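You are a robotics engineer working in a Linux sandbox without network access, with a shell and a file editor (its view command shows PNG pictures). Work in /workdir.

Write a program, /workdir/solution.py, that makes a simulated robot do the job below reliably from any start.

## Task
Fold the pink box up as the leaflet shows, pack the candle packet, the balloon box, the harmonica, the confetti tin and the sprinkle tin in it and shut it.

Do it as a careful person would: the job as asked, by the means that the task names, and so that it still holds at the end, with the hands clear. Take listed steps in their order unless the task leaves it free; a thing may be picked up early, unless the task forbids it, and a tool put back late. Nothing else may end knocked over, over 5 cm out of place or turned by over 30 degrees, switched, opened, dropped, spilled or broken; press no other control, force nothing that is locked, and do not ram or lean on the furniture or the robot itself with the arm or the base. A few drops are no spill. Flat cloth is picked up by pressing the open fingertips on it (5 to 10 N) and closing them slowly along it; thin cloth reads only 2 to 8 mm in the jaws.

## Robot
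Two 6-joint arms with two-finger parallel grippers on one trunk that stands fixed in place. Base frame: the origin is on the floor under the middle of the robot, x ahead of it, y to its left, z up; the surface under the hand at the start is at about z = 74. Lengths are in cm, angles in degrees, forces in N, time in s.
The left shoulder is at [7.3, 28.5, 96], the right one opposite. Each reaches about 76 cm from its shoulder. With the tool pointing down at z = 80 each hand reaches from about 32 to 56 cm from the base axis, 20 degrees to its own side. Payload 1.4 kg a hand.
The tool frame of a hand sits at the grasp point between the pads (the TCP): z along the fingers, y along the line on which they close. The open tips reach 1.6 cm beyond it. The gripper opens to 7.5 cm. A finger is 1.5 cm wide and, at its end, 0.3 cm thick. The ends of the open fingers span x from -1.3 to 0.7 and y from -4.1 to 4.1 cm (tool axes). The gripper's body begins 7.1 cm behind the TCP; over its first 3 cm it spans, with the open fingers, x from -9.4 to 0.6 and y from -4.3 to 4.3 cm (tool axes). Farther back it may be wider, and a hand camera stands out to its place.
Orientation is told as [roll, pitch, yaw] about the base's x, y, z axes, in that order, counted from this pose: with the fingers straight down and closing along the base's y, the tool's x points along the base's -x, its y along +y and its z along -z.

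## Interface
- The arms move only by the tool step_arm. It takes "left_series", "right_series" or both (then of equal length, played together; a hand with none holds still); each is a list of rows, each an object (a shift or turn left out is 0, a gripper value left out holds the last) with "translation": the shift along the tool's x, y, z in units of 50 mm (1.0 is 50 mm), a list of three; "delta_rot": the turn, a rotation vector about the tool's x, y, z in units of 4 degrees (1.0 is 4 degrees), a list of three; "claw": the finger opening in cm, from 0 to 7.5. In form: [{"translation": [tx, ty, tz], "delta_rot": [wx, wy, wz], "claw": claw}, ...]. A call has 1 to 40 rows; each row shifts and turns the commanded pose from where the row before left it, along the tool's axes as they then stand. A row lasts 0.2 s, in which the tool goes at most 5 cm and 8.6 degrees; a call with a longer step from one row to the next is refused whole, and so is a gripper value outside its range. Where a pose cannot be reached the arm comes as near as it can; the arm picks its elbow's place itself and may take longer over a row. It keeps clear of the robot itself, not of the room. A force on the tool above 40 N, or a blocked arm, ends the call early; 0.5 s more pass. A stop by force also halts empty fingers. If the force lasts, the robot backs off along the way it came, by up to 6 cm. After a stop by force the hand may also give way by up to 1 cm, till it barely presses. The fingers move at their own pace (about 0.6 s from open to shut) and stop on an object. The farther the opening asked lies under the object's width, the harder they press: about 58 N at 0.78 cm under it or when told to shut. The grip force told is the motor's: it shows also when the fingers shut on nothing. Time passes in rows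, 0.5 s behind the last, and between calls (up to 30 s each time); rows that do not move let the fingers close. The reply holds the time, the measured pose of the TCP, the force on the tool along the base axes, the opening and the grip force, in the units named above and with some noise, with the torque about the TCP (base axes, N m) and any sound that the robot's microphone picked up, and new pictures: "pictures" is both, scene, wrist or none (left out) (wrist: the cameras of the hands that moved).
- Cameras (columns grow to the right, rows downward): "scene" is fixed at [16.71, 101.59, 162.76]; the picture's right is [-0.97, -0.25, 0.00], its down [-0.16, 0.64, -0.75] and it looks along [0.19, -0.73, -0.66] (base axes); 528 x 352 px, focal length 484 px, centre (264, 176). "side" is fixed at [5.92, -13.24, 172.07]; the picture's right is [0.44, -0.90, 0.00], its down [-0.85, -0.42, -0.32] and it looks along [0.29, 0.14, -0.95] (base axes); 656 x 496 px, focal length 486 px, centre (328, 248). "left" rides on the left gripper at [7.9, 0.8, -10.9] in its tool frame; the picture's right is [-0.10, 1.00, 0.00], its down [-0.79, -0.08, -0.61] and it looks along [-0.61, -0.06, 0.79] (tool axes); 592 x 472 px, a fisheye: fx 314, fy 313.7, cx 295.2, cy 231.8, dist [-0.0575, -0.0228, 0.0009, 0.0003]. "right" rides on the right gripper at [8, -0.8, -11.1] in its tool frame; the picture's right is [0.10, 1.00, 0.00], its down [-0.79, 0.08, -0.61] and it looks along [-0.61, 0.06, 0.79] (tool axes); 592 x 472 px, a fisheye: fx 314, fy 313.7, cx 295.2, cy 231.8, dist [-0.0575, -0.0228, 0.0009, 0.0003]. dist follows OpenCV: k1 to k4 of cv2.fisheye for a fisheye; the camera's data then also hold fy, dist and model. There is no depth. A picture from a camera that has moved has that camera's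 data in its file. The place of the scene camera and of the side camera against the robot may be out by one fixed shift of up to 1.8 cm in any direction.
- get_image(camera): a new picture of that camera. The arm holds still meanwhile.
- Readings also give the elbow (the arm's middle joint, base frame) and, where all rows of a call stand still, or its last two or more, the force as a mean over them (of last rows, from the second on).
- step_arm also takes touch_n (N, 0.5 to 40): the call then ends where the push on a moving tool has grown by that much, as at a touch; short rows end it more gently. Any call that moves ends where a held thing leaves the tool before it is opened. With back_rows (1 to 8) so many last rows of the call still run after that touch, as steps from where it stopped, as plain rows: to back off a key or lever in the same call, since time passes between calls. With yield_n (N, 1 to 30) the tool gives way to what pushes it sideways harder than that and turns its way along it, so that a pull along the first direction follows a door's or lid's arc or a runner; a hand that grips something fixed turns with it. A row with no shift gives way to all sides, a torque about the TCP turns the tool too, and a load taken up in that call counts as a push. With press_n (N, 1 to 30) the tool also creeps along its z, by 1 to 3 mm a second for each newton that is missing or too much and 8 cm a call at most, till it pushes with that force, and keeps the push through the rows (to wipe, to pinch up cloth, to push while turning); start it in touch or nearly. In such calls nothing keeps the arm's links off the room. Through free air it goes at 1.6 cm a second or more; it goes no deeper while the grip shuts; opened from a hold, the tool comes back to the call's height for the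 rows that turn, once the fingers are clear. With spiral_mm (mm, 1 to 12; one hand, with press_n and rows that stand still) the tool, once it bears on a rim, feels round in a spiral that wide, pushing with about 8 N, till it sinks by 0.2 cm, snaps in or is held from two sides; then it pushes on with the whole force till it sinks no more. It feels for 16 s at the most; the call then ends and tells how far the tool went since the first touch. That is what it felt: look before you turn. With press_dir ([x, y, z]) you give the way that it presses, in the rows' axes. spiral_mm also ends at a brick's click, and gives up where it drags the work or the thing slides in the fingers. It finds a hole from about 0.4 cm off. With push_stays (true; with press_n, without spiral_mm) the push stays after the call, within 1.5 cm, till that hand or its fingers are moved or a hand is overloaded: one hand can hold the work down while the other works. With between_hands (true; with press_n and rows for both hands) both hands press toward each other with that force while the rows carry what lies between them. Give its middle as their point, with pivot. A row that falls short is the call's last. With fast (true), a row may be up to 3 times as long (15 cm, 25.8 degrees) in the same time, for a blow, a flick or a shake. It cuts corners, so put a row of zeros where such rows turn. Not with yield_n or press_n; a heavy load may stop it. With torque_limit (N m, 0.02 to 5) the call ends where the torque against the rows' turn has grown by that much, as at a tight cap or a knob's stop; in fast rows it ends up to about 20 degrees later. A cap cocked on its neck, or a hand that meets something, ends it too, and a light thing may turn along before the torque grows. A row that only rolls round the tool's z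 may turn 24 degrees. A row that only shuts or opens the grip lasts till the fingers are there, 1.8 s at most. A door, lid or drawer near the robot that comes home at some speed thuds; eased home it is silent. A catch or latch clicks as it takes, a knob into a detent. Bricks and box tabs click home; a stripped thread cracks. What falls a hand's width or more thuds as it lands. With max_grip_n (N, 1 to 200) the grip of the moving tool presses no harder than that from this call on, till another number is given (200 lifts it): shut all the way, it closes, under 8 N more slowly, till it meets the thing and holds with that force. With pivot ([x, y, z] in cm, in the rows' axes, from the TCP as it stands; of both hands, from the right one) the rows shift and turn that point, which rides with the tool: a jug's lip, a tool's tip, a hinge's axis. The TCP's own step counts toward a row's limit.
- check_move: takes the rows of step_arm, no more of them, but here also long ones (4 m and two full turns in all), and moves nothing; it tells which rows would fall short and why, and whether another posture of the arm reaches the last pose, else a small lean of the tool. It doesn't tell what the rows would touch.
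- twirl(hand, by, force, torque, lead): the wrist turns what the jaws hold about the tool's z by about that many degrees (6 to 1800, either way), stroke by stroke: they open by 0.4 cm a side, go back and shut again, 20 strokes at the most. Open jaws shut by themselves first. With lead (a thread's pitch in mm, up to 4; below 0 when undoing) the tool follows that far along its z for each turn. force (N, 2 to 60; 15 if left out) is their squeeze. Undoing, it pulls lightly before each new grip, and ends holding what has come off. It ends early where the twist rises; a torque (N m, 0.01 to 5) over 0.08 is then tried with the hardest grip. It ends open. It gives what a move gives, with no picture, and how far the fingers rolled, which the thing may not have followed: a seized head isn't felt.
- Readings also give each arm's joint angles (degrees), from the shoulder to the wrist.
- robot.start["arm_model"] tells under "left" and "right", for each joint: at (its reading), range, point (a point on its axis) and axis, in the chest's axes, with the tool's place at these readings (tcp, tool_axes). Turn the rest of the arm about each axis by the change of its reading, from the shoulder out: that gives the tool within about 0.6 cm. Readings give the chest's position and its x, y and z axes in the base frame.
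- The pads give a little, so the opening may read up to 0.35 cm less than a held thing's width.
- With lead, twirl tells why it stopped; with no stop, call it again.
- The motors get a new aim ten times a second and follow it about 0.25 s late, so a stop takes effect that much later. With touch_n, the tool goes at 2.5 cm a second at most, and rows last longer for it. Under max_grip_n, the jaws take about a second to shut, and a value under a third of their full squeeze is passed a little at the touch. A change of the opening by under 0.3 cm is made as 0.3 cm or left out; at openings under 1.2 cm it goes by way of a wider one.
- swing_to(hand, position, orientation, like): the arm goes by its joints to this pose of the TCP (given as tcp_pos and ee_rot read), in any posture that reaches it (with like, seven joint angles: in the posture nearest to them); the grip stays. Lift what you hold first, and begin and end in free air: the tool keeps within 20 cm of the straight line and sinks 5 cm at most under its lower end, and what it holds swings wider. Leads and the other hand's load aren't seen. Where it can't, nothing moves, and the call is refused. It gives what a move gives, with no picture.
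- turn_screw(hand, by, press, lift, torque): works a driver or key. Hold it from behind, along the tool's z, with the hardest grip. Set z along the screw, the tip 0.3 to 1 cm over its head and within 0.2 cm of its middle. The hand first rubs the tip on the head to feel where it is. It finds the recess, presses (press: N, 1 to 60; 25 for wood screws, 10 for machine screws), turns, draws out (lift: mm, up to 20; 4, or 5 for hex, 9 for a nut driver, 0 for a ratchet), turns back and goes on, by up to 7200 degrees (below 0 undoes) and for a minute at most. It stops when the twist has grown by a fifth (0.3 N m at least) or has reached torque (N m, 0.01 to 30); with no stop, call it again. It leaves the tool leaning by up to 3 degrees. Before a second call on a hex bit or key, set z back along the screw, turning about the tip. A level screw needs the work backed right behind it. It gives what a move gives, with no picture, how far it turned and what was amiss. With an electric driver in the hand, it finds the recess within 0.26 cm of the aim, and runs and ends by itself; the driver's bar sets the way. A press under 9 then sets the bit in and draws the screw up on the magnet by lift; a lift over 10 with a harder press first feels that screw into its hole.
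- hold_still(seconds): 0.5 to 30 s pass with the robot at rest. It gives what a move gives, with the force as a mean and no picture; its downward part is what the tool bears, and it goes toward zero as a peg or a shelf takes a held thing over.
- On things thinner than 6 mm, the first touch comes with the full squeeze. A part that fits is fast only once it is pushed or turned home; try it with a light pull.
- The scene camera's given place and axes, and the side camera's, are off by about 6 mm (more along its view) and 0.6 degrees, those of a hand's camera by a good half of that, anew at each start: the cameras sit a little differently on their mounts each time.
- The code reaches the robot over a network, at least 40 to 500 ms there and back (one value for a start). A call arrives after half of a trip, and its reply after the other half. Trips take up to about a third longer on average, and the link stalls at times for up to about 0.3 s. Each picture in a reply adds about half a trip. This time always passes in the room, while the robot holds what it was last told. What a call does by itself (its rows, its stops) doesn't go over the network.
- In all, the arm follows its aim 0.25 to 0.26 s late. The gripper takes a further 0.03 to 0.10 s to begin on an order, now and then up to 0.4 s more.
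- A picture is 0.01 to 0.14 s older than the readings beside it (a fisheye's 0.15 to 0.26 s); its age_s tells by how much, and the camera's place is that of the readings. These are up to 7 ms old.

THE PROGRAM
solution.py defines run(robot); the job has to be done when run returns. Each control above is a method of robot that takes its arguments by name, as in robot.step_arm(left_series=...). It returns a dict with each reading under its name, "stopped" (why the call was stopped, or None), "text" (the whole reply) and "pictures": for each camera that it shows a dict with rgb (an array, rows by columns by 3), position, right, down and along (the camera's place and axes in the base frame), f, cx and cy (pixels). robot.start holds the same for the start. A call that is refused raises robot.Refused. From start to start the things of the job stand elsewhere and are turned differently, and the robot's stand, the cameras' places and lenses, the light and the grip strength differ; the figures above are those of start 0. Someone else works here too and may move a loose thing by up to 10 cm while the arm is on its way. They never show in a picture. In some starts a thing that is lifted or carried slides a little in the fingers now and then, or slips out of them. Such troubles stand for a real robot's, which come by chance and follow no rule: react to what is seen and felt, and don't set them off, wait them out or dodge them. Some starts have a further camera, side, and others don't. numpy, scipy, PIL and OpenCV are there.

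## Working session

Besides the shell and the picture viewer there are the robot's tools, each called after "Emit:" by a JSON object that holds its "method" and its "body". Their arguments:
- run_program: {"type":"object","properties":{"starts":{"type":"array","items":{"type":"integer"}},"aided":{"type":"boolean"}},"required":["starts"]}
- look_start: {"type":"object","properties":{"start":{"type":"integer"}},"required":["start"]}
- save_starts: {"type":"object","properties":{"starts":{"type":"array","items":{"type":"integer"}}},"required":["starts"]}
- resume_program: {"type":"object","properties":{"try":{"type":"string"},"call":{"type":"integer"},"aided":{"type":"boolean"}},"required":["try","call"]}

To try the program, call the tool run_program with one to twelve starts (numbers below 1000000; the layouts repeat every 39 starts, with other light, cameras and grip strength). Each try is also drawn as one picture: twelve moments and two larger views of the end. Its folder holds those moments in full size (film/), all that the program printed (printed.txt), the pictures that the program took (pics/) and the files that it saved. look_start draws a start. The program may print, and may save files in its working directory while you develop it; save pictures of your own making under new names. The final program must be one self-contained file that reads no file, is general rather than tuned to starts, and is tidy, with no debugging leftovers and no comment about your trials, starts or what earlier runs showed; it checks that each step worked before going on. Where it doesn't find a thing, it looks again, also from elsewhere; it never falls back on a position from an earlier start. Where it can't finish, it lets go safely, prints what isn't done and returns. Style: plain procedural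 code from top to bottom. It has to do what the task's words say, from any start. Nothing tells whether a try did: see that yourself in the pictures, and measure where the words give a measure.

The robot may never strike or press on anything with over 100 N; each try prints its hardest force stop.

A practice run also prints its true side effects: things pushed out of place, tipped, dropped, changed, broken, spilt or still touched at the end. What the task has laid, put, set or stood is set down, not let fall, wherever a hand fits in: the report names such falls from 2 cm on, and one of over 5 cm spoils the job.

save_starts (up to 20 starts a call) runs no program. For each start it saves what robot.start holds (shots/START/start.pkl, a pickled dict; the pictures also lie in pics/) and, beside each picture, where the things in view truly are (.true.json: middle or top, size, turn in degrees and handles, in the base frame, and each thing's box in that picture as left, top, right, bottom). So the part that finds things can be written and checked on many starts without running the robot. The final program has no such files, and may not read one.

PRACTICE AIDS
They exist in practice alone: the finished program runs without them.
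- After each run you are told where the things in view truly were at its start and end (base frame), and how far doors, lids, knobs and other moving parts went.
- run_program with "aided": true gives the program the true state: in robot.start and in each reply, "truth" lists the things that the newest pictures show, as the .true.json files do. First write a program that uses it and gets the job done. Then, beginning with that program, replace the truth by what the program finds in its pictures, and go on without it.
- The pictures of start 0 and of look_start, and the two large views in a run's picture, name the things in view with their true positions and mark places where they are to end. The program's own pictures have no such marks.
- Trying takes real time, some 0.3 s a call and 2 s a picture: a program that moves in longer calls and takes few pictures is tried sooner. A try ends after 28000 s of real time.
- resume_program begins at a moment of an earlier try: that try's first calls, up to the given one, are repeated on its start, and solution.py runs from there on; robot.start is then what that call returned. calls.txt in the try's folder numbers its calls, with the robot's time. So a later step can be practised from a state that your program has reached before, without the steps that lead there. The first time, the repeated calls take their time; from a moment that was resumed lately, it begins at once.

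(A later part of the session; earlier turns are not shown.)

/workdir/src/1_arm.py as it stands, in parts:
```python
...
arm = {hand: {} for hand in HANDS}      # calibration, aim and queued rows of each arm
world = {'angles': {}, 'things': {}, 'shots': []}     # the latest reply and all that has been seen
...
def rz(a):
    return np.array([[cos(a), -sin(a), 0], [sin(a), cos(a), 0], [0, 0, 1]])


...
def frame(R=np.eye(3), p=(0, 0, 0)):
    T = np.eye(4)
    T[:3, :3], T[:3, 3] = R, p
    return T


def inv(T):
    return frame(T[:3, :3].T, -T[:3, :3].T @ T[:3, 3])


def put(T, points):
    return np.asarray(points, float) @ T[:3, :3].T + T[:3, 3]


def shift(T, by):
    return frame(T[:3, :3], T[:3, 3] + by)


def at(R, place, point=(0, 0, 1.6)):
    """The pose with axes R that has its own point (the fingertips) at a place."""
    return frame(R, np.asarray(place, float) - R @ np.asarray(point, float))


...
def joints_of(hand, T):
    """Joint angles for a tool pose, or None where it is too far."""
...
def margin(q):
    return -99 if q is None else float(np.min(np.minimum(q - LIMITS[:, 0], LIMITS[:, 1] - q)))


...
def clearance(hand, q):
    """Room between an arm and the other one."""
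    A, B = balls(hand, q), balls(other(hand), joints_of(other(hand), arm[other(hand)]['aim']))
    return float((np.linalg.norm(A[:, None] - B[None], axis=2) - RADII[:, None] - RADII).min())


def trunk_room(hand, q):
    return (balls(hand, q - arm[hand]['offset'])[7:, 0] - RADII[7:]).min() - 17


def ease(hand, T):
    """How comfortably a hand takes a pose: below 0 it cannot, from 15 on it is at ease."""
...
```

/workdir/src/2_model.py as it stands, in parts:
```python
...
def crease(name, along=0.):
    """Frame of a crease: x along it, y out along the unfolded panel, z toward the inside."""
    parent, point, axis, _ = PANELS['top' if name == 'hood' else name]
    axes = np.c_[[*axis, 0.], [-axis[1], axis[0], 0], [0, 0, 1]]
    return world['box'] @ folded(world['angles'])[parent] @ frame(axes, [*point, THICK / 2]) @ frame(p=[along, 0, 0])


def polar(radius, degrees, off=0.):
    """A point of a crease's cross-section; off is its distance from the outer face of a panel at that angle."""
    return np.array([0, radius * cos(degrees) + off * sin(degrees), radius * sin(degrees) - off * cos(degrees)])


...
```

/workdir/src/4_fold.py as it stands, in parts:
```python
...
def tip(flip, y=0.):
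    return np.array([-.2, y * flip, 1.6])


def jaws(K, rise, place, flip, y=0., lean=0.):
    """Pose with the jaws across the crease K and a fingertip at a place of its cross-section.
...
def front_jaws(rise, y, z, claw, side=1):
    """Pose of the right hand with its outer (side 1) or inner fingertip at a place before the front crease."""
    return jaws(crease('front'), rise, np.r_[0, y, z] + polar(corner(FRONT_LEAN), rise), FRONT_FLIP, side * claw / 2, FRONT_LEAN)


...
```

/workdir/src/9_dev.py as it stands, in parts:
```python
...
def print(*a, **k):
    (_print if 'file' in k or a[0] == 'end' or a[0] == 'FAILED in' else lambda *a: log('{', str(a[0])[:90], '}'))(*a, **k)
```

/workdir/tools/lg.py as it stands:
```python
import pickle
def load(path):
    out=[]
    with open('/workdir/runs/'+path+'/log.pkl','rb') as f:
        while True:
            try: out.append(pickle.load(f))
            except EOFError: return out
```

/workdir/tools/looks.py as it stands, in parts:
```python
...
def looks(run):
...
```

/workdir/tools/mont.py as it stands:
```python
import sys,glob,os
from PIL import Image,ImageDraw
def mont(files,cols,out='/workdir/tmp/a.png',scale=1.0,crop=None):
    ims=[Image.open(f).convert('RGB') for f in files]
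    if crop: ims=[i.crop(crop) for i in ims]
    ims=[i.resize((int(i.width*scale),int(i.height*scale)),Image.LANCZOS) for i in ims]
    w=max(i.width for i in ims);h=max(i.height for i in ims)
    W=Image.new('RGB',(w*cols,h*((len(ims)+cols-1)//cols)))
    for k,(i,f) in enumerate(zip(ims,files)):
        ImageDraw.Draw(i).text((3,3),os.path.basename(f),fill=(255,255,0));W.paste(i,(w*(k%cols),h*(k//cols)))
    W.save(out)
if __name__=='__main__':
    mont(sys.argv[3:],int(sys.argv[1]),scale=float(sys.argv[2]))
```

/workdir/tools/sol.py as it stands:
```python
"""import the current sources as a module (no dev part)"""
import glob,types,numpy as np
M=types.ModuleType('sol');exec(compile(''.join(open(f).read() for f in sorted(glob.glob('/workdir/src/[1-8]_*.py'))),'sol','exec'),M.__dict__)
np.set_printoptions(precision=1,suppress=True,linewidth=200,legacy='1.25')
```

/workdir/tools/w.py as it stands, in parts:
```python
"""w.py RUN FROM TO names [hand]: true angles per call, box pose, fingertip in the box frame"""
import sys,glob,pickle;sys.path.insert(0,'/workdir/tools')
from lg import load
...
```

```bash
cd /workdir && export OMP_NUM_THREADS=1 OPENBLAS_NUM_THREADS=1 && python tools/w.py 118_start0 186 271 fr,top,in,sL,sR,feL,feR left,right | awk '{k=$2$3$4$5$6; if(k!=p) print; p=k}' | sed 's/ @[0-9.,/-]*//' | cut -c1-150; echo; python tools/w.py 118_start2 238 290 fr,top,in,sL left,right | sed 's/ @[0-9.,/-]*//'| cut -c1-130
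```

```text
186 fr=0 top=57 in=1 sL=61 feL=61 r-0.1,-10.9,9.3 F0,0,0 w7.5  
192 fr=0 top=59 in=1 sL=61 feL=61 feR=58 r-0.1,-7.7,2.9 F0,4,1 w7.5  
193 fr=7 top=59 in=1 sL=61 feL=61 feR=58 r-0.0,-7.5,3.3 F0,3,2 w7.5  
194 fr=21 top=73 in=1 sL=61 feL=61 feR=58 r-0.0,-6.6,4.2 F0,6,2 w7.5  
195 fr=49 top=71 in=1 sL=59 feL=73 feR=76 r-0.2,-5.1,5.3 F2,7,0 w7.5  
196 fr=53 top=71 in=1 sL=59 feL=76 feR=79 r-0.1,-4.6,4.8 F-1,8,-3 w7.5  
197 fr=63 top=71 in=-0 sL=59 feL=86 feR=90 r-0.1,-3.8,5.1 F-1,8,-6 w7.5  
198 fr=64 top=72 in=-0 sL=59 feL=86 feR=91 r-0.3,-3.8,5.0 F-1,7,-8 w7.5  
199 fr=65 top=72 in=-1 sL=59 feL=87 feR=92 r-0.1,-3.7,5.1 F-1,8,-10 w7.5  
200 fr=26 top=56 in=-1 sL=59 feL=61 feR=58 r0.2,-7.8,2.6 F0,1,-1 w7.5  
201 fr=29 top=56 in=-1 sL=59 feL=61 feR=58 r-0.0,-6.2,2.1 F1,3,0 w7.5  
202 fr=51 top=54 in=-1 sL=59 feL=65 feR=66 r-0.1,-5.1,2.5 F2,5,-2 w7.5  
203 fr=73 top=51 in=-1 sL=59 feL=86 feR=89 r-0.2,-4.2,2.8 F2,7,-4 w6.5  
204 fr=91 top=44 in=-1 sL=59 feL=107 feR=108 r0.0,-3.5,2.1 F0,6,-4 w5.4  
205 fr=91 top=44 in=-1 sL=60 feL=106 feR=106 r0.2,-3.6,1.2 F3,6,-6 w5.4  
206 fr=88 top=49 in=1 sL=60 feL=106 feR=106 r-0.1,-4.4,0.1 F-1,0,-14 w5.4  
207 fr=88 top=50 in=1 sL=60 sR=51 feL=105 feR=106 l-11.6,3.4,8.1 F0,1,-1 w4.6  
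211 fr=88 top=50 in=1 sL=85 sR=51 feL=90 feR=106 l-10.7,3.4,7.1 F-1,-1,1 w4.0  
212 fr=88 top=50 in=1 sL=84 sR=51 feL=90 feR=106 l9.1,2.3,7.7 F2,0,0 w7.5  
215 fr=88 top=50 in=1 sL=83 sR=89 feL=91 feR=89 l7.2,2.6,0.3 F-4,0,-16 w4.3  
216 fr=88 top=50 in=1 sL=83 sR=76 feL=91 feR=96 l9.3,2.6,8.7 F0,0,0 w7.5  
218 fr=88 top=50 in=1 sL=82 sR=76 feL=92 feR=96 l5.8,-5.1,8.2 F-1,0,0 w0.0  
223 fr=88 top=51 in=8 sL=81 sR=77 feL=93 feR=96 l5.9,-4.0,6.4 F0,0,-3 w0.0  
224 fr=89 top=54 in=14 sL=81 sR=78 feL=94 feR=98 l6.0,-3.5,5.7 F2,1,-6 w0.0  
225 fr=89 top=57 in=14 sL=81 sR=79 feL=95 feR=98 l5.8,-3.7,5.4 F0,-2,-7 w0.0  
226 fr=88 top=62 in=12 sL=82 sR=80 feL=96 feR=99 l5.9,-3.5,5.2 F1,-1,-7 w0.0  
227 fr=88 top=68 in=14 sL=82 sR=82 feL=97 feR=99 l5.8,-3.5,4.8 F1,-3,-9 w0.0  
228 fr=88 top=86 in=12 sL=88 sR=88 feL=97 feR=99 l5.8,-3.4,3.9 F0,-2,-8 w0.0  
229 fr=88 top=98 in=21 sL=90 sR=92 feL=90 feR=94 l5.8,-3.7,2.8 F1,-3,-6 w0.0  
230 fr=88 top=98 in=23 sL=90 sR=92 feL=89 feR=93 l5.8,-3.9,2.8 F2,-8,-9 w0.0  
231 fr=87 top=98 in=24 sL=90 sR=92 feL=89 feR=91 l5.8,-3.8,2.8 F2,-8,-10 w0.0  
232 fr=87 top=99 in=24 sL=90 sR=92 feL=89 feR=89 l5.9,-3.8,2.8 F1,-9,-11 w0.0  
235 fr=87 top=99 in=24 sL=90 sR=91 feL=89 feR=89 l5.7,-3.9,2.7 F3,-12,-14 w0.0  
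237 fr=87 top=99 in=25 sL=90 sR=91 feL=89 feR=89 l5.8,-3.9,2.8 F1,-12,-14 w0.0  
241 fr=87 top=98 in=25 sL=90 sR=91 feL=89 feR=89 l5.9,-3.9,2.8 F0,-5,-5 w0.0  
242 fr=87 top=98 in=26 sL=90 sR=90 feL=89 feR=89 r0.4,-4.2,0.8 F0,-1,1 w5.4  
243 fr=87 top=50 in=84 sL=83 sR=83 feL=89 feR=89 r0.3,-5.2,0.7 F-1,-1,0 w3.6  
244 fr=87 top=50 in=85 sL=83 sR=83 feL=89 feR=89 l5.7,-3.9,6.6 F-1,0,1 w0.0  
245 fr=89 top=33 in=118 sL=84 sR=84 feL=89 feR=89 r0.2,-5.7,0.7 F-1,-2,0 w2.4  
246 fr=91 top=56 in=122 sL=87 sR=87 feL=90 feR=90 r0.2,-6.3,0.8 F-1,-1,1 w0.9  
247 fr=91 top=58 in=121 sL=87 sR=87 feL=90 feR=90 l6.2,-6.2,5.9 F0,0,-1 w0.0  
249 fr=91 top=59 in=121 sL=87 sR=87 feL=90 feR=90 l6.2,-6.2,10.9 F-1,0,1 w7.5  
251 fr=91 top=59 in=120 sL=87 sR=87 feL=90 feR=90 l5.7,-6.2,5.3 F0,-1,-1 w0.0  
256 fr=91 top=60 in=119 sL=87 sR=87 feL=90 feR=90 r-0.3,-6.6,0.1 F1,0,-18 w0.8  
259 fr=91 top=61 in=119 sL=87 sR=87 feL=90 feR=90 r-0.3,-6.6,0.1 F1,-1,-20 w0.8  
261 fr=90 top=70 in=107 sL=88 sR=88 feL=90 feR=90 r0.6,-6.4,1.0 F-1,0,0 w7.5  
262 fr=89 top=71 in=106 sL=88 sR=88 feL=90 feR=90 r-8.9,-52.1,16.3 F-1,0,-1 w7.5  
269 fr=89 top=72 in=104 sL=88 sR=88 feL=90 feR=90 l-0.4,-5.4,3.7 F0,0,-32 w0.0  
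270 fr=89 top=71 in=105 sL=88 sR=88 feL=90 feR=90 l0.2,-5.6,11.9 F0,0,1 w0.0  

238 fr=87 top=51 in=2 sL=76 l9.2,2.8,8.0 F1,1,2 w7.5  
240 fr=87 top=51 in=2 sL=76 l6.0,-5.0,7.5 F0,-1,0 w0.0  
241 fr=87 top=51 in=2 sL=76 l5.6,-5.0,7.6 F-2,-1,1 w0.0  
242 fr=87 top=51 in=2 sL=76 l5.6,-5.2,8.1 F0,0,0 w0.0  
243 fr=87 top=51 in=2 sL=76 l6.4,-5.0,8.7 F-1,0,1 w0.0  
244 fr=87 top=51 in=3 sL=76 l6.1,-4.7,6.7 F2,1,-1 w0.0  
245 fr=87 top=51 in=10 sL=77 l6.0,-4.2,6.0 F1,1,-4 w0.0  
246 fr=88 top=52 in=17 sL=78 l6.0,-3.8,5.3 F2,2,-8 w0.0  
247 fr=88 top=53 in=18 sL=78 l5.9,-4.0,5.2 F2,0,-8 w0.0  
248 fr=88 top=56 in=17 sL=79 l5.9,-4.0,5.0 F2,0,-9 w0.0  
249 fr=88 top=59 in=18 sL=80 l5.9,-4.0,4.8 F1,0,-9 w0.0  
250 fr=87 top=62 in=20 sL=81 l5.9,-4.1,4.6 F0,0,-10 w0.0  
251 fr=87 top=62 in=32 sL=82 l5.9,-4.0,4.0 F2,-1,-10 w0.0  
252 fr=87 top=64 in=32 sL=82 l5.8,-4.1,4.0 F1,-4,-10 w0.0  
253 fr=87 top=66 in=34 sL=83 l5.8,-4.1,3.8 F1,-4,-11 w0.0  
254 fr=86 top=67 in=39 sL=84 l5.8,-4.2,3.5 F0,-5,-11 w0.0  
255 fr=87 top=93 in=37 sL=89 l5.8,-4.4,2.4 F1,-6,-12 w0.0  
256 fr=87 top=94 in=34 sL=89 l5.9,-4.2,2.6 F0,0,-4 w0.0  
257 fr=87 top=94 in=34 sL=89 r0.0,-4.5,0.7 F0,-1,1 w5.4  
258 fr=88 top=94 in=46 sL=89 r-0.3,-5.2,0.9 F0,1,0 w3.3 t hand): the held thing left the tool; 
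259 fr=88 top=94 in=52 sL=89 l5.8,-4.6,2.7 F-2,-1,-1 w0.0 r-0.4,-5.4,0.9 F-1,-2,2 w3.0 t hand): the held thing left the tool; 
260 fr=88 top=94 in=50 sL=89 l5.7,-4.6,2.6 F-2,-1,-2 w0.0 r-0.3,-5.4,0.9 F0,0,2 w3.1  
261 fr=88 top=94 in=50 sL=89 l5.6,-4.3,6.8 F0,1,1 w0.0  
262 fr=90 top=72 in=107 sL=88 r-0.3,-6.4,1.0 F0,-1,1 w1.0 t hand): the held thing left the tool; 
263 fr=90 top=74 in=106 sL=88 r-0.3,-6.4,0.8 F-1,-2,1 w0.9  
264 fr=90 top=75 in=106 sL=88 r-0.2,-6.4,0.8 F-1,-2,2 w0.8  
265 fr=90 top=75 in=106 sL=88 l5.7,-6.3,5.9 F1,-1,-1 w0.0  
267 fr=90 top=75 in=106 sL=88 l5.4,-6.3,11.1 F0,0,0 w7.5  
269 fr=90 top=75 in=106 sL=88 l5.6,-6.5,15.8 F0,-1,1 w7.5  
271 fr=90 top=75 in=106 sL=88 l5.8,-6.6,5.7 F-1,0,0 w0.0  
272 fr=90 top=75 in=106 sL=88 l5.6,-6.4,3.8 F0,-1,-13 w0.0  
273 fr=90 top=75 in=105 sL=88 r-1.0,-6.4,0.1 F1,-1,-19 w0.8  
274 fr=90 top=75 in=105 sL=88 r-1.0,-6.4,0.1 F1,0,-20 w0.8  
275 fr=90 top=75 in=105 sL=88 r-1.0,-6.4,0.1 F1,-1,-19 w0.8  
276 fr=90 top=75 in=105 sL=88 r-1.0,-6.4,0.1 F0,0,-20 w0.8  
277 fr=90 top=75 in=105 sL=88 r-1.0,-6.4,0.1 F1,0,-19 w0.8  
278 fr=89 top=80 in=98 sL=88 r0.3,-6.0,1.3 F0,-1,0 w7.5  click, click
279 fr=89 top=80 in=98 sL=88 r0.1,-6.5,10.1 F1,1,1 w7.5  
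280 fr=89 top=81 in=98 sL=88 l5.4,-6.7,5.5 F-3,1,0 w1.5  
281 fr=89 top=81 in=98 sL=88  
282 fr=89 top=81 in=98 sL=88 r1.0,-7.4,19.6 F1,2,0 w7.5  
283 fr=89 top=81 in=98 sL=88  
284 fr=89 top=81 in=98 sL=88 l5.3,-6.6,13.2 F1,0,1 w3.0  
285 fr=89 top=81 in=98 sL=88  
286 fr=89 top=81 in=98 sL=88  
287 fr=89 top=81 in=98 sL=88  
288 fr=89 top=81 in=98 sL=88  
289 fr=89 top=81 in=98 sL=88  
290 fr=89 top=81 in=98 sL=88  
```

```bash
cd /workdir && export OMP_NUM_THREADS=1 OPENBLAS_NUM_THREADS=1 && for s in 10 13 15 23 31 1 8 33; do a=$(ls runs/118_start$s/*squeeze_front.ck | head -1 | grep -oE "[0-9]+_sq" | tr -dc 0-9); b=$(ls runs/118_start$s/*catch_tabs.ck | head -1 | grep -oE "[0-9]+_ca" | tr -dc 0-9); c=$(ls runs/118_start$s/*press_home.ck | head -1 | grep -oE "[0-9]+_pr" | tr -dc 0-9); echo "$s: $(python tools/w.py 118_start$s $a $a top,in,sR left | sed 's/ @[0-9.,/-]*//') | $(python tools/w.py 118_start$s $((a+1)) $((c+9)) top,in | awk '{k=$2$3; if(k!=p) printf "%s/%s%s ",substr($2,5),substr($3,4),($0~/click/?"!":""); p=k}')"; done; cat > tmp/ct.py <<'E'
import sys;sys.path.insert(0,'/workdir/tools')
from sol import *
for h in M.HANDS: M.arm[h].update(offset=np.zeros(6))
M.world['angles']={'front':87,'sideL':53}
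M.world['box']=M.frame(M.rz(1),[40,14,74])
for xr in (0,-1,-2):
  R=M.shift(M.front_jaws(91,-5.35,.13,5.4,-1),[xr,0,0]);M.arm['right']['aim']=R
  near=[M.jaws(M.crease('sideL',3.5),90,[0,y,2.],1,0,45) for y in (1.8,-1.9)]
  print('right',xr,'trunk %.1f'%M.trunk_room('right',M.joints_of('right',R)),'near',['%.1f'%M.clearance('left',M.joints_of('left',T)) for T in near])
  for xl in (6,5,4):
    K=M.crease('front')@M.frame(p=[-xl,-.15,4.1]);o=[]
    for rise in (142,135,128):
      for lean in (-3,5):
        T=M.jaws(K,rise,M.polar(2.9,222),-1,0,lean);q=M.joints_of('left',T)
        u,s,t=np.meshgrid(np.arange(0,8.7,.1),np.linspace(0,1,40),[-1,1]);P=M.put(M.inv(M.world['box'])@T,np.stack([.7-s*(2+u),t*(.3+.42*u),1.6-u],-1).reshape(-1,3))
        o.append('r%d l%d: c%.1f e%.0f h%.1f'%(rise,lean,M.clearance('left',q),M.margin(q),P[abs(P[:,0]-9.65)<.15,2].min()-4))
    print('  xl',xl,*o,sep=' | ')
E
python tmp/ct.py
```

```text
10: 281 top=94 in=39 sR=89 l5.3,-4.6,2.2 F3,-4,-11 w0.0   | 
13: 276 top=64 in=74 sR=85 l6.0,-4.6,2.6 F1,-8,-7 w0.0   | 
15: 276 top=91 in=38 sR=89 l5.5,-4.3,2.5 F2,-10,-15 w0.0   | 
23: 229 top=61 in=78 sR=85 l5.3,-4.6,2.6 F2,-8,-10 w0.0   | 
31: 271 top=87 in=42 sR=88 l5.9,-4.0,2.6 F2,-10,-12 w0.0   | 
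1: 264 top=80 in=54 sR=87 l5.9,-4.5,2.5 F3,-4,-11 w0.0   | 
8: 298 top=90 in=42 sR=89 l5.7,-4.5,2.6 F2,-8,-7 w0.0   | 
33: 281 top=88 in=42 sR=88 l5.6,-4.3,2.4 F1,-9,-14 w0.0   | 
right 0 trunk 6.9 near ['4.7', '2.2']
  xl | 6 | r142 l-3: c2.5 e36 h-1.4 | r142 l5: c1.6 e38 h-1.0 | r135 l-3: c1.3 e43 h-1.1 | r135 l5: c0.7 e45 h-0.6 | r128 l-3: c0.3 e49 h-0.8 | r128 l5: c-0.2 e53 h-0.2
  xl | 5 | r142 l-3: c1.9 e36 h-1.2 | r142 l5: c0.8 e38 h-0.6 | r135 l-3: c1.4 e43 h-0.7 | r135 l5: c0.1 e45 h-0.1 | r128 l-3: c0.4 e50 h-0.3 | r128 l5: c-0.3 e53 h0.4
  xl | 4 | r142 l-3: c1.1 e36 h-0.9 | r142 l5: c0.1 e38 h-0.2 | r135 l-3: c0.4 e43 h-0.4 | r135 l5: c-0.8 e46 h0.4 | r128 l-3: c0.1 e50 h0.1 | r128 l5: c-1.3 e53 h1.1
right -1 trunk 5.9 near ['3.9', '1.6']
  xl | 6 | r142 l-3: c2.5 e36 h-1.4 | r142 l5: c1.7 e38 h-1.0 | r135 l-3: c1.4 e43 h-1.1 | r135 l5: c0.6 e45 h-0.6 | r128 l-3: c0.3 e49 h-0.8 | r128 l5: c-0.5 e53 h-0.2
  xl | 5 | r142 l-3: c2.4 e36 h-1.2 | r142 l5: c1.5 e38 h-0.6 | r135 l-3: c1.3 e43 h-0.7 | r135 l5: c0.7 e45 h-0.1 | r128 l-3: c0.3 e50 h-0.3 | r128 l5: c-0.2 e53 h0.4
  xl | 4 | r142 l-3: c1.9 e36 h-0.9 | r142 l5: c0.8 e38 h-0.2 | r135 l-3: c1.4 e43 h-0.4 | r135 l5: c0.1 e46 h0.4 | r128 l-3: c0.4 e50 h0.1 | r128 l5: c-0.3 e53 h1.1
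right -2 trunk 4.9 near ['3.1', '1.1']
  xl | 6 | r142 l-3: c2.7 e36 h-1.4 | r142 l5: c1.7 e38 h-1.0 | r135 l-3: c1.4 e43 h-1.1 | r135 l5: c0.5 e45 h-0.6 | r128 l-3: c0.1 e49 h-0.8 | r128 l5: c-0.7 e53 h-0.2
  xl | 5 | r142 l-3: c2.5 e36 h-1.2 | r142 l5: c1.7 e38 h-0.6 | r135 l-3: c1.4 e43 h-0.7 | r135 l5: c0.5 e45 h-0.1 | r128 l-3: c0.3 e50 h-0.3 | r128 l5: c-0.6 e53 h0.4
  xl | 4 | r142 l-3: c2.4 e36 h-0.9 | r142 l5: c1.5 e38 h-0.2 | r135 l-3: c1.3 e43 h-0.4 | r135 l5: c0.6 e46 h0.4 | r128 l-3: c0.2 e50 h0.1 | r128 l5: c-0.2 e53 h1.1ls: cannot access 'runs/118_start10/*press_home.ck': No such file or directory
ls: cannot access 'runs/118_start13/*press_home.ck': No such file or directory
ls: cannot access 'runs/118_start15/*press_home.ck': No such file or directory
ls: cannot access 'runs/118_start23/*press_home.ck': No such file or directory
ls: cannot access 'runs/118_start31/*press_home.ck': No such file or directory
ls: cannot access 'runs/118_start1/*press_home.ck': No such file or directory
ls: cannot access 'runs/118_start8/*press_home.ck': No such file or directory
ls: cannot access 'runs/118_start33/*press_home.ck': No such file or directory
```

```bash
cd /workdir && export OMP_NUM_THREADS=1 OPENBLAS_NUM_THREADS=1 && cat > tmp/ct.py <<'E'
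import sys;sys.path.insert(0,'/workdir/tools')
from sol import *
for h in M.HANDS: M.arm[h].update(offset=np.zeros(6))
M.world['angles']={'front':87,'sideL':53}
for bx in (38,42):
  M.world['box']=M.frame(M.rz(1),[bx,14,74])
  R=M.front_jaws(91,-5.35,.13,5.4,-1);M.arm['right']['aim']=R
  K=M.crease('front')@M.frame(p=[-5.6,-.15,4.1])
  for spin in (0,15,25,35):
    o=[]
    for a,rise in ((125,152),(180,145),(222,142),(222,136)):
        T=M.jaws(K,rise,M.polar(2.9,a),-1,0,-3);T=M.at(T[:3,:3]@M.rz(spin*int(sys.argv[1])),M.put(T,M.tip(-1)),M.tip(-1));q=M.joints_of('left',T)
        u,s,t=np.meshgrid(np.arange(0,8.7,.1),np.linspace(0,1,40),[-1,1]);P=M.put(M.inv(M.world['box'])@T,np.stack([.7-s*(2+u),t*(.3+.42*u),1.6-u],-1).reshape(-1,3))
        o.append('a%d r%d: c%.1f m%.0f e%.0f h%.1f cam%.0f'%(a,rise,M.clearance('left',q),M.margin(q),M.ease('left',T),P[abs(P[:,0]-9.65)<.15,2].min()-4,M.put(T,[8,0,-11.5])[2]-74))
    print(bx,'spin',spin,*o,sep=' | ')
E
python tmp/ct.py 1 | head -4; python tmp/ct.py -1; for s in 10 13 15 23 31 1 8 33; do a=$(ls runs/118_start$s/*squeeze_front.ck | head -1 | grep -oE "[0-9]+_sq" | tr -dc 0-9); echo "$s: $(python tools/w.py 118_start$s $a $((a+32)) top,in | awk '{k=$2$3; if(k!=p) printf "%s/%s%s ",substr($2,5),substr($3,4),($0~/click/?"!":""); p=k}')"; done
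```

```text
38 | spin | 0 | a125 r152: c2.5 m26 e8 h2.5 cam13 | a180 r145: c2.6 m33 e8 h0.5 cam12 | a222 r142: c2.4 m36 e7 h-1.3 cam11 | a222 r136: c1.5 m42 e4 h-1.0 cam12
38 | spin | 15 | a125 r152: c1.8 m26 e5 h3.4 cam11 | a180 r145: c1.9 m33 e6 h1.2 cam10 | a222 r142: c1.6 m36 e5 h-0.6 cam9 | a222 r136: c1.2 m42 e3 h-0.4 cam10
38 | spin | 25 | a125 r152: c1.4 m26 e4 h3.9 cam10 | a180 r145: c1.5 m33 e4 h1.8 cam9 | a222 r142: c1.2 m36 e4 h-0.1 cam8 | a222 r136: c0.6 m43 e2 h0.1 cam9
38 | spin | 35 | a125 r152: c1.0 m26 e3 h4.5 cam9 | a180 r145: c1.1 m33 e3 h2.4 cam8 | a222 r142: c0.8 m37 e2 h0.5 cam7 | a222 r136: c0.2 m43 e1 h0.7 cam8
38 | spin | 0 | a125 r152: c2.5 m26 e8 h2.5 cam13 | a180 r145: c2.6 m33 e8 h0.5 cam12 | a222 r142: c2.4 m36 e7 h-1.3 cam11 | a222 r136: c1.5 m42 e4 h-1.0 cam12
38 | spin | 15 | a125 r152: c1.2 m26 e3 h1.6 cam15 | a180 r145: c2.0 m33 e6 h-0.3 cam14 | a222 r142: c1.1 m36 e3 h-2.0 cam12 | a222 r136: c0.3 m42 e1 h-1.6 cam13
38 | spin | 25 | a125 r152: c0.0 m26 e0 h0.8 cam16 | a180 r145: c0.8 m33 e2 h-0.8 cam15 | a222 r142: c0.6 m36 e2 h-2.5 cam13 | a222 r136: c-0.1 m42 e-0 h-1.9 cam14
38 | spin | 35 | a125 r152: c-0.8 m26 e-2 h-0.1 cam17 | a180 r145: c-0.2 m33 e-0 h-1.6 cam16 | a222 r142: c-0.1 m36 e-0 h-3.1 cam14 | a222 r136: c-0.9 m42 e-3 h-2.3 cam15
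42 | spin | 0 | a125 r152: c2.5 m26 e8 h2.5 cam13 | a180 r145: c2.6 m33 e8 h0.5 cam12 | a222 r142: c2.4 m36 e7 h-1.3 cam11 | a222 r136: c1.5 m42 e4 h-1.0 cam12
42 | spin | 15 | a125 r152: c1.4 m26 e4 h1.6 cam15 | a180 r145: c2.3 m33 e7 h-0.3 cam14 | a222 r142: c1.1 m36 e3 h-2.0 cam12 | a222 r136: c0.3 m42 e1 h-1.6 cam13
42 | spin | 25 | a125 r152: c0.2 m26 e1 h0.8 cam16 | a180 r145: c1.0 m33 e3 h-0.8 cam15 | a222 r142: c0.6 m36 e2 h-2.5 cam13 | a222 r136: c-0.1 m42 e-0 h-1.9 cam14
42 | spin | 35 | a125 r152: c-0.7 m26 e-2 h-0.1 cam17 | a180 r145: c-0.0 m33 e-0 h-1.6 cam16 | a222 r142: c-0.1 m36 e-0 h-3.1 cam14 | a222 r136: c-0.9 m42 e-3 h-2.3 cam15
10: 94/39 94/35 95/35 95/45 93/50 93/49 71/106 72/109 72/108 80/100! 82/98 82/97 91/88 4,14.8/3/ 
13: 64/74 66/72 67/70 64/82 64/77 68/112 71/110 71/109 72/108 75/105 79/102 80/101! 80/99 90/89 
15: 91/38 94/46 94/49 95/50 95/49 70/107 72/108 73/108 73/107 74/107 74/106 80/99! 91/88 1,15.0/3/ 
23: 61/78 63/77 64/76 65/78 70/104 70/110 71/110 71/109 80/99 90/89 3,15.0/3/ 
31: 87/42 88/41 86/58 86/57 72/108 73/107 74/107 74/106 75/106 76/104 77/103 78/102 82/97! 83/96 91/88 5,14.4/2/ 
1: 80/54 82/47 82/63 71/109 72/109 72/108 75/103 80/98 81/98 90/89! 
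8: 90/42 90/40 83/61 70/108 72/109 72/108 73/106 77/102 90/89! 
33: 88/42 92/52 93/52 71/108 72/108 77/102 80/98! 90/89 
```

```bash
cd /workdir && export OMP_NUM_THREADS=1 OPENBLAS_NUM_THREADS=1 && cat tools/look_show.py tools/lookset.py | head -70; python - <<'E'
import sys;sys.path.insert(0,'tools')
from looks import looks
import subprocess
fs=[]
for run,ns in (('118_start13',(410,416,528)),('118_start15',(440,575)),('118_start31',(513,))):
    for d in looks(run):
        if d['n'] in ns: fs.append(d['pic']);print(run,d['n'],d['names'],{k:round(v) for k,v in d['true'].items() if k in('back','lid','flap','back earL')})
subprocess.run(['python','tools/mont.py','3','.75',*fs])
E
```

```text
"""look_show.py SCALE COLS idx.. : fitted borders (green fits, red misses)"""
import sys;sys.path.insert(0,'/workdir/tools')
from lookset import *
ims=[]
for i in sys.argv[3:]:
    d=D[int(i.rstrip('tr'))];p=setup(d);M.take=lambda h:p;M.send=lambda:None;keep={}
    if i.endswith('t'): cam,ang,*_=M.fit_edges(p,M.inv(tbox(d))@d['eye'],d['true'],{},(8,4,3),(1,1,.15,.5,.5,3))
    elif i.endswith('r'):
        r={r['i']:r for r in pickle.load(open('/workdir/tmp/look_res.pkl','rb'))}[int(i[:-1])];cam,ang,*_=M.fit_edges(p,M.inv(r['box'])@d['eye'],r['angles'],{},(4,3),(1,1,.2,.6,.6,3))
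    else:
        f=M.fit_edges
        def spy(*a,**k):
            r=f(*a,**k);keep['r']=r;return r
        M.fit_edges=spy;M.look(d['hand'],*d['names']);M.fit_edges=f;cam,ang=keep['r'][:2]
    im=cv2.resize((255*(p['rgb']/255)**.7).astype(np.uint8),None,fx=2,fy=2,interpolation=cv2.INTER_CUBIC)
    _,_,px,n=M.expected_edges(p,cam,ang);found,_=M.find_edges(p,cam,ang,5);e=M.misfit(p,cam,ang,found)
    for u in px:cv2.circle(im,tuple((2*u+1).astype(int)),2,(0,0,255),-1)
    for u,x,nn in zip(found[2],e,found[3]):cv2.circle(im,tuple((2*(u+x*nn)+1).astype(int)),2,(0,255,0) if abs(x)<1.5 else (255,255,0) if x>0 else (255,0,0),-1)
    cv2.putText(im,i,(5,30),0,1,(255,255,0),2);ims.append(im[:720])
sheet(ims,int(sys.argv[2]),float(sys.argv[1]))
"""set M up as it was at a logged look"""
import sys,pickle,glob;sys.path.insert(0,'/workdir/tools')
from sol import *
import cv2
D=pickle.load(open('/workdir/tmp/looks.pkl','rb'))
def setup(d):
    h=d['hand'];o=M.other(h);T={h:d['tool'],o:d['other']};w={h:d['claw'],o:d['other_claw']}
    M.where=lambda x:T[x];M.opening=lambda x:w[x];M.true_joints=lambda x:M.joints_of(x,T[x])
    M.arm[h]['mount']=M.inv(d['tool'])@d['eye']
    if M.arm[h].get('run')!=d['run']:
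        M.arm[h]['run']=d['run'];M.arm[h]['white']=pickle.load(open(f"/workdir/runs/{d['run']}/prepare.ck",'rb'))[0][h].get('white',110) if glob.glob(f"/workdir/runs/{d['run']}/prepare.ck") else 110
    M.world.update(box=d['box'].copy(),angles=dict(d['angles']))
    return M.coloured({**d['lens'],'rgb':cv2.imread(d['pic'])[...,::-1].copy()},h)
def tbox(d):
    b=d['tb'];return b and (np.eye(4) if d['gauge'] is None else d['gauge'])@M.frame(M.rz(b['yaw']),[*b['centre'][:2],74])
def sheet(ims,cols,scale,out='/workdir/tmp/a.png'):
    ims=[cv2.resize(i,None,fx=scale,fy=scale,interpolation=cv2.INTER_AREA) for i in ims];ims+=[0*ims[0]]*(-len(ims)%cols)
    cv2.imwrite(out,np.vstack([np.hstack(ims[i:i+cols]) for i in range(0,len(ims),cols)])[...,::-1])
118_start13 410 ('back earL',) {'back earL': 91, 'back': 0, 'lid': 0, 'flap': 59}
118_start13 416 ('back earL',) {'back earL': 96, 'back': 0, 'lid': 0, 'flap': 59}
118_start13 528 ('back', 'lid') {'back earL': 89, 'back': 83, 'lid': 50, 'flap': 59}
118_start15 440 ('back earL',) {'back earL': 91, 'back': 0, 'lid': 0, 'flap': 60}
118_start15 575 ('back', 'lid') {'back earL': 89, 'back': 87, 'lid': 96, 'flap': 83}
118_start31 513 ('back', 'lid') {'back earL': 89, 'back': 87, 'lid': 96, 'flap': 83}
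```

View /workdir/tmp/a.png

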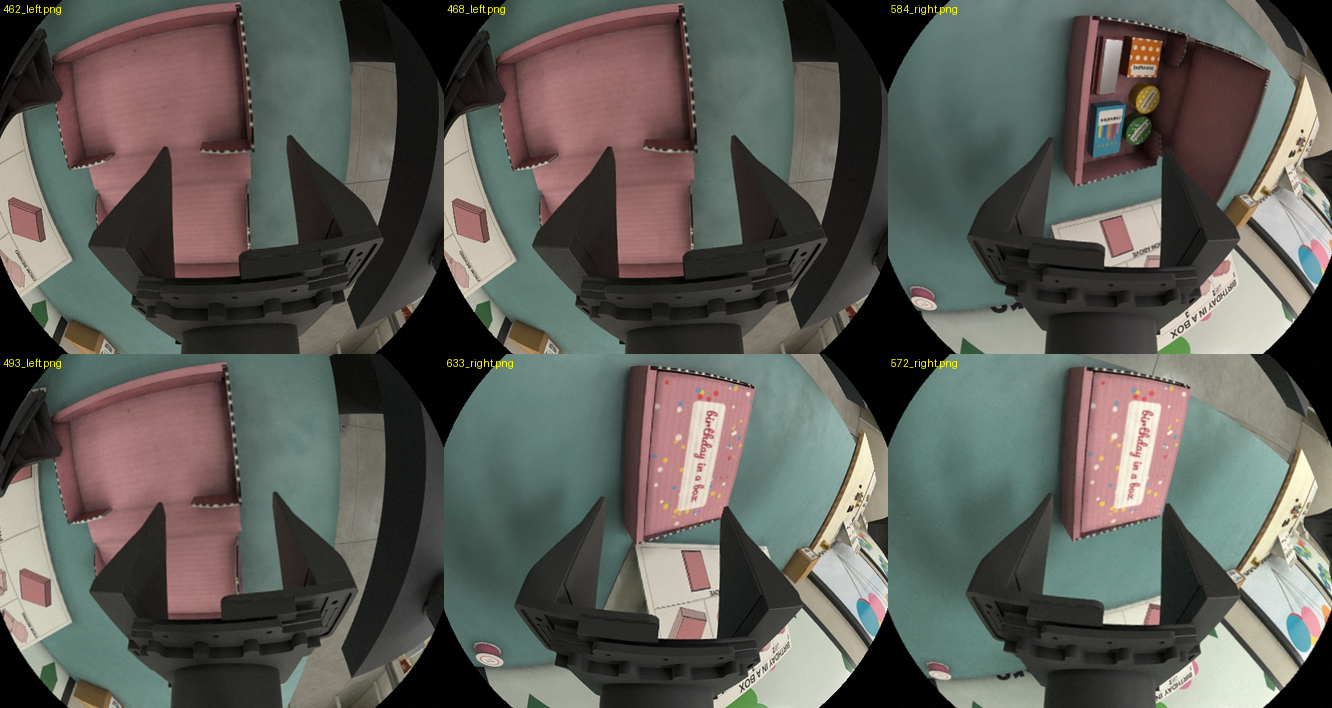

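```bash
cd /workdir && wc -l src/* && cat tools/build.py
```

```text
  487 src/1_arm.py
  119 src/2_model.py
  359 src/3_see.py
  615 src/4_fold.py
  251 src/5_items.py
   99 src/6_main.py
  166 src/9_dev.py
 2096 total
"""build.py [final] [resume=RUN/STEP] [until=STEP] [true=look,find_blank] [extra=file]"""
import sys,glob
o=dict(a.split('=') if '=' in a else (a,1) for a in sys.argv[1:])
s=''.join(open(f).read() for f in sorted(glob.glob('/workdir/src/[1-8]_*.py')))
if 'final' not in o:
    s+=open('/workdir/src/9_dev.py').read()+f"RESUME={o.get('resume')!r};UNTIL={o.get('until')!r};WATCH={o.get('watch','').split(',')!r};SPY={o.get('spy')!r};SHOW={o.get('show','front,top,inner,sideL,sideR').replace('_',' ').split(',')!r}\n"
    for n in filter(None,o.get('true','').split(',')): s+=f'{n}=true_{n}\n'
    if 'extra' in o: s+=open(o['extra']).read()
open('/workdir/solution.py','w').write(s)
```

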